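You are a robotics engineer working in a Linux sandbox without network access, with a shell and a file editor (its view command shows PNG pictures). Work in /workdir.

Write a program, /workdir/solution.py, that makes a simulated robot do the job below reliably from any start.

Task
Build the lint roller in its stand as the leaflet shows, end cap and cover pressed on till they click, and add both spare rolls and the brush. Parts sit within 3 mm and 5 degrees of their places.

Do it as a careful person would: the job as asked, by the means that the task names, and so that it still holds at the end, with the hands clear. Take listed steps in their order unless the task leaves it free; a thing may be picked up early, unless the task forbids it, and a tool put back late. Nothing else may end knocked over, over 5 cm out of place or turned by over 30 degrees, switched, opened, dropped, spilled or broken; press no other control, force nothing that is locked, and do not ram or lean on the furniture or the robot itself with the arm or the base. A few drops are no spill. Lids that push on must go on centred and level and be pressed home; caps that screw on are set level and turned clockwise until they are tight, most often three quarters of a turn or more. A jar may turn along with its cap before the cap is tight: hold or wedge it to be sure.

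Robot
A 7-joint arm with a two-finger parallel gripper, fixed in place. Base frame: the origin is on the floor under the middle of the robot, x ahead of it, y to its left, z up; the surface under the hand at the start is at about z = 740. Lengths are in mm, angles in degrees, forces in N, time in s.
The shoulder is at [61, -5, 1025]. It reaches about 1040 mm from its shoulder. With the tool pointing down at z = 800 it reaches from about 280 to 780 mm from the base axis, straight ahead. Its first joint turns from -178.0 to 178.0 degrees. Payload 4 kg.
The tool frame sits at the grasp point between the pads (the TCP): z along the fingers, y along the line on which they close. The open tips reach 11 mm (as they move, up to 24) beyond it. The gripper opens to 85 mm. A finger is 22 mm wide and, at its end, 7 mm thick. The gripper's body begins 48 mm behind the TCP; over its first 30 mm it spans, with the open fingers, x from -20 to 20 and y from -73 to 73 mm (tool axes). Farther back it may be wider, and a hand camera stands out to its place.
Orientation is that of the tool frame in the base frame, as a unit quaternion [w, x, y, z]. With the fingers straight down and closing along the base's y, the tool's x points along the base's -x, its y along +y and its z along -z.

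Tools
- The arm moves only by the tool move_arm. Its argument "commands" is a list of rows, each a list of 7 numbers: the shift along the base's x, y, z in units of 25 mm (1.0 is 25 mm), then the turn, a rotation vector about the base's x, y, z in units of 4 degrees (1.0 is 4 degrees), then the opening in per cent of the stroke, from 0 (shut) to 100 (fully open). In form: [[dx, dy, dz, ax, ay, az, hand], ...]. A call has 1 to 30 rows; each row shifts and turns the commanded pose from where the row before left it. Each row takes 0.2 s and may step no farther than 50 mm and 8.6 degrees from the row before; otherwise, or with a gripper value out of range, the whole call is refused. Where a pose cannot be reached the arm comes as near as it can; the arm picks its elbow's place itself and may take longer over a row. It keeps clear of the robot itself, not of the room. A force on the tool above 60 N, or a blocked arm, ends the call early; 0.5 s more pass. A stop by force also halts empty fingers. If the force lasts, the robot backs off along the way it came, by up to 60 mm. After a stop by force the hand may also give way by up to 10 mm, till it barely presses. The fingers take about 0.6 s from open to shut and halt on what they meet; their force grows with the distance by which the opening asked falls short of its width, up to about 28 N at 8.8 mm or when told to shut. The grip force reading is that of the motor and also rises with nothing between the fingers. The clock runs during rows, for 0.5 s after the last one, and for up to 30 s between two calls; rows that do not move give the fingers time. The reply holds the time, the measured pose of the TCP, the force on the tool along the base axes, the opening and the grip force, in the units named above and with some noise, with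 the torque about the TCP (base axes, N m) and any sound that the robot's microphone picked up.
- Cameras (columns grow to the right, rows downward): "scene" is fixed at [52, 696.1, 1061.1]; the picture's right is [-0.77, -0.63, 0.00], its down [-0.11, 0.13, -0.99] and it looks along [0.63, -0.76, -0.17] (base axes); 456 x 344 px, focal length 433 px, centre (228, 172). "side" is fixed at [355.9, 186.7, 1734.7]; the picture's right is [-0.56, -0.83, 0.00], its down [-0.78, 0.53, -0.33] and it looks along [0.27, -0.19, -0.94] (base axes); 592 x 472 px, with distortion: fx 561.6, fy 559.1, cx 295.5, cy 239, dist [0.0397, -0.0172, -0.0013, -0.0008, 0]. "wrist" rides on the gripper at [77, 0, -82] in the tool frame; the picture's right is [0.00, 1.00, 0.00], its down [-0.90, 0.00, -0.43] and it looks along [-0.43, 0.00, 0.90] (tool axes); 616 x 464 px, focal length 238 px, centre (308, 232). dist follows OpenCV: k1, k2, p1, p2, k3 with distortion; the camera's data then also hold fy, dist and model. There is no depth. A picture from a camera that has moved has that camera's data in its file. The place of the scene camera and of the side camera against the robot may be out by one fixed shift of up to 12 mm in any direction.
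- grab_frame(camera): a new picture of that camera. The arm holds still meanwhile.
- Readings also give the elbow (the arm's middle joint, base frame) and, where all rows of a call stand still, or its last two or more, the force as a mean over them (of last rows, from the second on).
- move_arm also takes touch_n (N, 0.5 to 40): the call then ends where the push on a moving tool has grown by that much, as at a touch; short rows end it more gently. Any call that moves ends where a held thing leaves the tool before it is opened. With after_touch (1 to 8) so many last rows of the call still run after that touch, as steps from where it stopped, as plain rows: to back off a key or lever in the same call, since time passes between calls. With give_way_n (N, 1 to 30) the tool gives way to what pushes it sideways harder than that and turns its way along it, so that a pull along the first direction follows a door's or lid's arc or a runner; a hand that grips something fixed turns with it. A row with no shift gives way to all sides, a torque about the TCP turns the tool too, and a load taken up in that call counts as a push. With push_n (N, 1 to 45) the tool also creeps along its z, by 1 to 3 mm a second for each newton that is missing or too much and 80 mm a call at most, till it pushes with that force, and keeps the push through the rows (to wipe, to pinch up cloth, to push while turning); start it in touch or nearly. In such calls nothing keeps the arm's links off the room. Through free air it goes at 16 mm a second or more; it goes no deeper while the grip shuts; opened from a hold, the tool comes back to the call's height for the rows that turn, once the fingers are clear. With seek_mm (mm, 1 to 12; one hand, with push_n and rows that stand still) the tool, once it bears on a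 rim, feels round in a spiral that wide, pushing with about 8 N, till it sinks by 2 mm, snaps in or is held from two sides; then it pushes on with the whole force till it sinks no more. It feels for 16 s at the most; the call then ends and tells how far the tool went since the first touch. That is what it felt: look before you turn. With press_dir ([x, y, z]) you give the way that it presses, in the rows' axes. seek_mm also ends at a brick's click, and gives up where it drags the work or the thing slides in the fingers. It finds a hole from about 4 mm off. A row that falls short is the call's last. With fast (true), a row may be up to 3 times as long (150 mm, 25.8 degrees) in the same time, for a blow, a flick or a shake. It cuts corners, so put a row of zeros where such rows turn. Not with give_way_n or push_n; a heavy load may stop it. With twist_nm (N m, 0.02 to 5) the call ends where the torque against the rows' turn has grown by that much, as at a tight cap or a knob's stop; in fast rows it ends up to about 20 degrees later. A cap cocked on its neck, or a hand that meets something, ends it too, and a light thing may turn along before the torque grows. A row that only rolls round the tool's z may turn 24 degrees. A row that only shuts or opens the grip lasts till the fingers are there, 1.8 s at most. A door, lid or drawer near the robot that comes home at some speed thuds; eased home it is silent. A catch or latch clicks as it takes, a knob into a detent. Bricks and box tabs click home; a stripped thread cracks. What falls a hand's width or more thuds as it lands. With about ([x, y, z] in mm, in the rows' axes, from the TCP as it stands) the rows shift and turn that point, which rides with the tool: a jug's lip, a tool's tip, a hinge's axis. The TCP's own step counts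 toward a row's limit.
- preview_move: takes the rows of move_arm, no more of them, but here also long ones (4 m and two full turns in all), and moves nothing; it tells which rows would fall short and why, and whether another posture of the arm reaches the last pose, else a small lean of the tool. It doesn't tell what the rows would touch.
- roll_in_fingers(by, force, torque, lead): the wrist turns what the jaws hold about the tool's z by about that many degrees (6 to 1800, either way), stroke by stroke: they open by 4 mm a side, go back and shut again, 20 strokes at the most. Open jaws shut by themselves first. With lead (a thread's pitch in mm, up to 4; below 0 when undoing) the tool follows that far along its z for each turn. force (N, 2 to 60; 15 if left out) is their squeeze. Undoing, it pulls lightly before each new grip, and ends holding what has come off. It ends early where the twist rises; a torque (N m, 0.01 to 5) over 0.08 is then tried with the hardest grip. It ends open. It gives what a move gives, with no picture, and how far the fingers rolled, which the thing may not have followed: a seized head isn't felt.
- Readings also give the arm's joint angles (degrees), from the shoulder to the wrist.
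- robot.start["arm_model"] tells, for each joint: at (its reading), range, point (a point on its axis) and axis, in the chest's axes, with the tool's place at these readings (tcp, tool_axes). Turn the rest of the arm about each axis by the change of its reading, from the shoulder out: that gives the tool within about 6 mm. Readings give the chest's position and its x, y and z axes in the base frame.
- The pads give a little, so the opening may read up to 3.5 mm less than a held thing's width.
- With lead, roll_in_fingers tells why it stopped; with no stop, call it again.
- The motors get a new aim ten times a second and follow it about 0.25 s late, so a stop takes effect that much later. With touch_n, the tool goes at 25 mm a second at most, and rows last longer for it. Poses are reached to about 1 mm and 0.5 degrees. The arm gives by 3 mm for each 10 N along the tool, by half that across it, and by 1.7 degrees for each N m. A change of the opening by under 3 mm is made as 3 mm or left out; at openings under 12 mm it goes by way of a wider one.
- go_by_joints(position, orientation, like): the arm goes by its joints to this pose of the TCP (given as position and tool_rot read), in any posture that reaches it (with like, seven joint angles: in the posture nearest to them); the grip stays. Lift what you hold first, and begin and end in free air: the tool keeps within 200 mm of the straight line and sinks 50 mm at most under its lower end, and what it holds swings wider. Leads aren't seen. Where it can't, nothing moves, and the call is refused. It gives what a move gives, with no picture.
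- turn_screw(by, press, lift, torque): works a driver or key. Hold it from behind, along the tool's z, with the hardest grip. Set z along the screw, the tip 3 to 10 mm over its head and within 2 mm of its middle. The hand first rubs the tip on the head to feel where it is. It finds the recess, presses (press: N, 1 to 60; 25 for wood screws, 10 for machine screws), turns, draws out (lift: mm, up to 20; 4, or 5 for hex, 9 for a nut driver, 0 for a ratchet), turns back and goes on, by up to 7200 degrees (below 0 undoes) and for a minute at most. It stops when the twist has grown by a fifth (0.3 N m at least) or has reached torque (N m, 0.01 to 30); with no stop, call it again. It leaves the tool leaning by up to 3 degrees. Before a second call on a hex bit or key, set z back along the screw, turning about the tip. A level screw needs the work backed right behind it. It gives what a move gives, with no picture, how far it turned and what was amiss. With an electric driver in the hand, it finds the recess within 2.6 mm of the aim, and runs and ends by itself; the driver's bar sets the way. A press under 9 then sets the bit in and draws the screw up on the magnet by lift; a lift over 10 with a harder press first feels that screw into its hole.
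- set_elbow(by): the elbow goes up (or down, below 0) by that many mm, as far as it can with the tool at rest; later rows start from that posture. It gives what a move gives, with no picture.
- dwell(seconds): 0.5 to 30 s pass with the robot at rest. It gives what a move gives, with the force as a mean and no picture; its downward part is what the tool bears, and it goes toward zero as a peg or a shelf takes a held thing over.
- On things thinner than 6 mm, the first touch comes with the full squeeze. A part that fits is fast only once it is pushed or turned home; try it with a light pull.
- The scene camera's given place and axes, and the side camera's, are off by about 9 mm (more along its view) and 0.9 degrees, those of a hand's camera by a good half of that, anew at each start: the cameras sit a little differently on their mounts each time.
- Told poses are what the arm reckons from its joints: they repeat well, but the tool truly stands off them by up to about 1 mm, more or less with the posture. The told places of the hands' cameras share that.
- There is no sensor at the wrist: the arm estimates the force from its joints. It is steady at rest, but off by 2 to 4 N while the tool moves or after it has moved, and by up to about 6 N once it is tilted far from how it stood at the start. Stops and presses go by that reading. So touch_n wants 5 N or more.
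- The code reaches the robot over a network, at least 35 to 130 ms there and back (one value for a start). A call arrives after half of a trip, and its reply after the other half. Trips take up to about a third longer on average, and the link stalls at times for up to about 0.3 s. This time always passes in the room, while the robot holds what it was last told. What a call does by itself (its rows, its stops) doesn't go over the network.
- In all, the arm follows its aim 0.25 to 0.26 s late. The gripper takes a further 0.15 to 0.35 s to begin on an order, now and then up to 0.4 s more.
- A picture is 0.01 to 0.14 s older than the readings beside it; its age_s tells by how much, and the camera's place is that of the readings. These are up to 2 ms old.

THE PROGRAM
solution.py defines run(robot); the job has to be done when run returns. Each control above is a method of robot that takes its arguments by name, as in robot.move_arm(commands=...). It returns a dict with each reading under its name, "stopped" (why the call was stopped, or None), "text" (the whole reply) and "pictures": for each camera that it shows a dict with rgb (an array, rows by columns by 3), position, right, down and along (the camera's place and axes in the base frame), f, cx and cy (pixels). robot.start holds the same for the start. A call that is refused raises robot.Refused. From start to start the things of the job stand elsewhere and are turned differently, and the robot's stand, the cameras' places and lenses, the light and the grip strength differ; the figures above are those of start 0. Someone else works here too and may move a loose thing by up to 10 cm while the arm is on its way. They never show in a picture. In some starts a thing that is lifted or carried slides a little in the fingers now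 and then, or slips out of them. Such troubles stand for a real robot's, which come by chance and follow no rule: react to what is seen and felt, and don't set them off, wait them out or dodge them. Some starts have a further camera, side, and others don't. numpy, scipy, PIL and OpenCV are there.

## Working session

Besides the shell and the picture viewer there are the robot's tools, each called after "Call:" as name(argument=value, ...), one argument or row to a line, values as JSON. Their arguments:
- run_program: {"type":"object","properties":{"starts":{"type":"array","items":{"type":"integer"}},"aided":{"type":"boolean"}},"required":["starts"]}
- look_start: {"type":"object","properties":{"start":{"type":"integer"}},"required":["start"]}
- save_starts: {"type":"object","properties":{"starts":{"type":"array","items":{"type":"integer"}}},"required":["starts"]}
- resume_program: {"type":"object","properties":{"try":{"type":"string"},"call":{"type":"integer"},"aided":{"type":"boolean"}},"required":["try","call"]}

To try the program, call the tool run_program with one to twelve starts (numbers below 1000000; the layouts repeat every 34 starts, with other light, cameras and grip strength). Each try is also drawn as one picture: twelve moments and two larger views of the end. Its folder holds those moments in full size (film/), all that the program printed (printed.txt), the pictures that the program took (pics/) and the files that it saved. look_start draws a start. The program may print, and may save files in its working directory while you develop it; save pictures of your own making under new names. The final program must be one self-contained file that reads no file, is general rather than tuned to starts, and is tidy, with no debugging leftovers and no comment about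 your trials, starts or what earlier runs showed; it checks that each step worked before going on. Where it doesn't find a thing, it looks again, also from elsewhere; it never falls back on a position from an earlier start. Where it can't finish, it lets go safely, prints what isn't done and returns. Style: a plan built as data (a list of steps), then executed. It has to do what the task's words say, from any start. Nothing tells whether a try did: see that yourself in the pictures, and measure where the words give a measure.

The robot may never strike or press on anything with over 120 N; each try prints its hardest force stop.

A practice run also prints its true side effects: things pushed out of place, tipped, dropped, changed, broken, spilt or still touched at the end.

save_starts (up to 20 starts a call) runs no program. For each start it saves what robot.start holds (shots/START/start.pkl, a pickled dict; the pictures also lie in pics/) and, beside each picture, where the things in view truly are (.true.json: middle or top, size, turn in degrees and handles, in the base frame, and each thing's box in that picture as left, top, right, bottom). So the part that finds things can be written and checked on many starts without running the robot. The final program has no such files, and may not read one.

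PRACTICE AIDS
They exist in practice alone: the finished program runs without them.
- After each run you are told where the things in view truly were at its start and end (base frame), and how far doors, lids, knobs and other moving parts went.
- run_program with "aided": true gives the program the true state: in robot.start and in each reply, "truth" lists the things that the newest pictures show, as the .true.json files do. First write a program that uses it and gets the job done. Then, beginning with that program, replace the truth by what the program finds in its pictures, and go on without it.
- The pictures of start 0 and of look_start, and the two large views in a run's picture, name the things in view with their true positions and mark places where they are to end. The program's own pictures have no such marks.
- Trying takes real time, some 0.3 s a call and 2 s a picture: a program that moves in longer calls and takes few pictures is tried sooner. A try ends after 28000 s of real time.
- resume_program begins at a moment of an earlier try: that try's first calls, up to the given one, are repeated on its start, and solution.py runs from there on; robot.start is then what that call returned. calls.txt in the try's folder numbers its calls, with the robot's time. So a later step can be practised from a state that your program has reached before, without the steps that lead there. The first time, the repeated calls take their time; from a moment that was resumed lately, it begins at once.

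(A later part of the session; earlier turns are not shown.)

View /workdir/runs/033_start126/film.png

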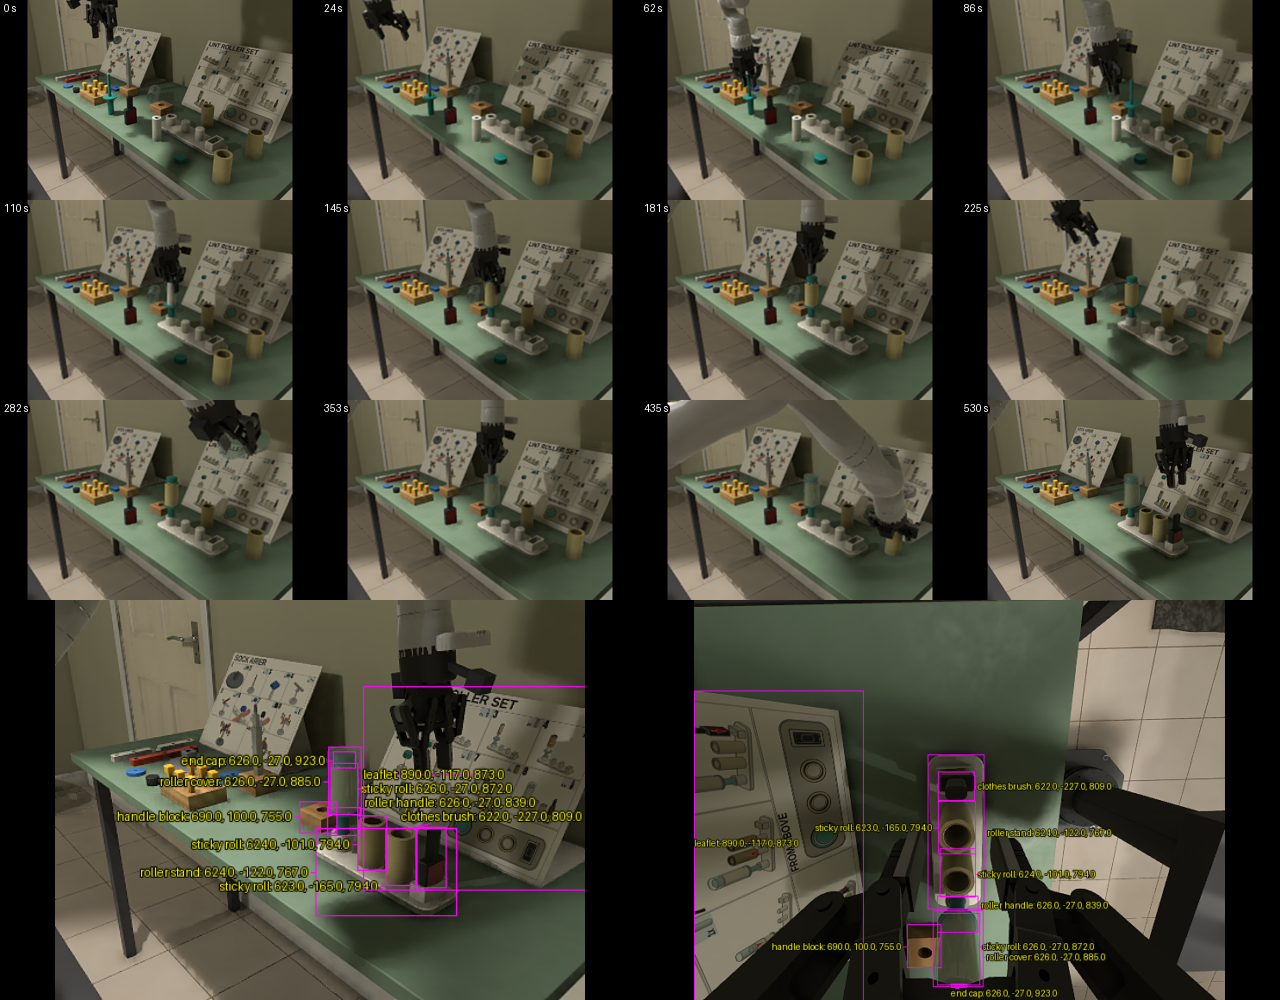

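View /workdir/runs/033_start129/film.png

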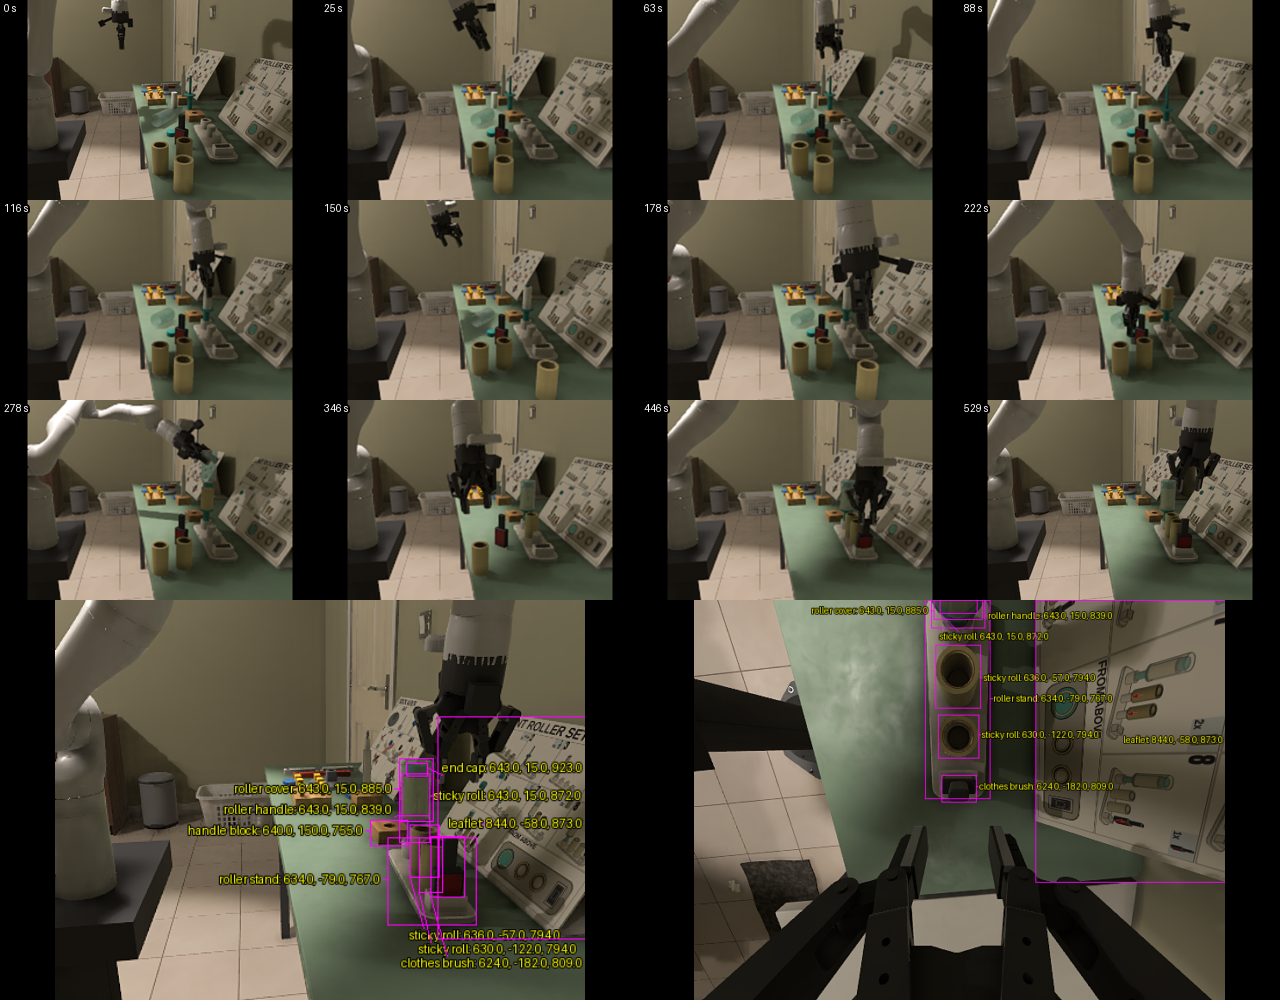

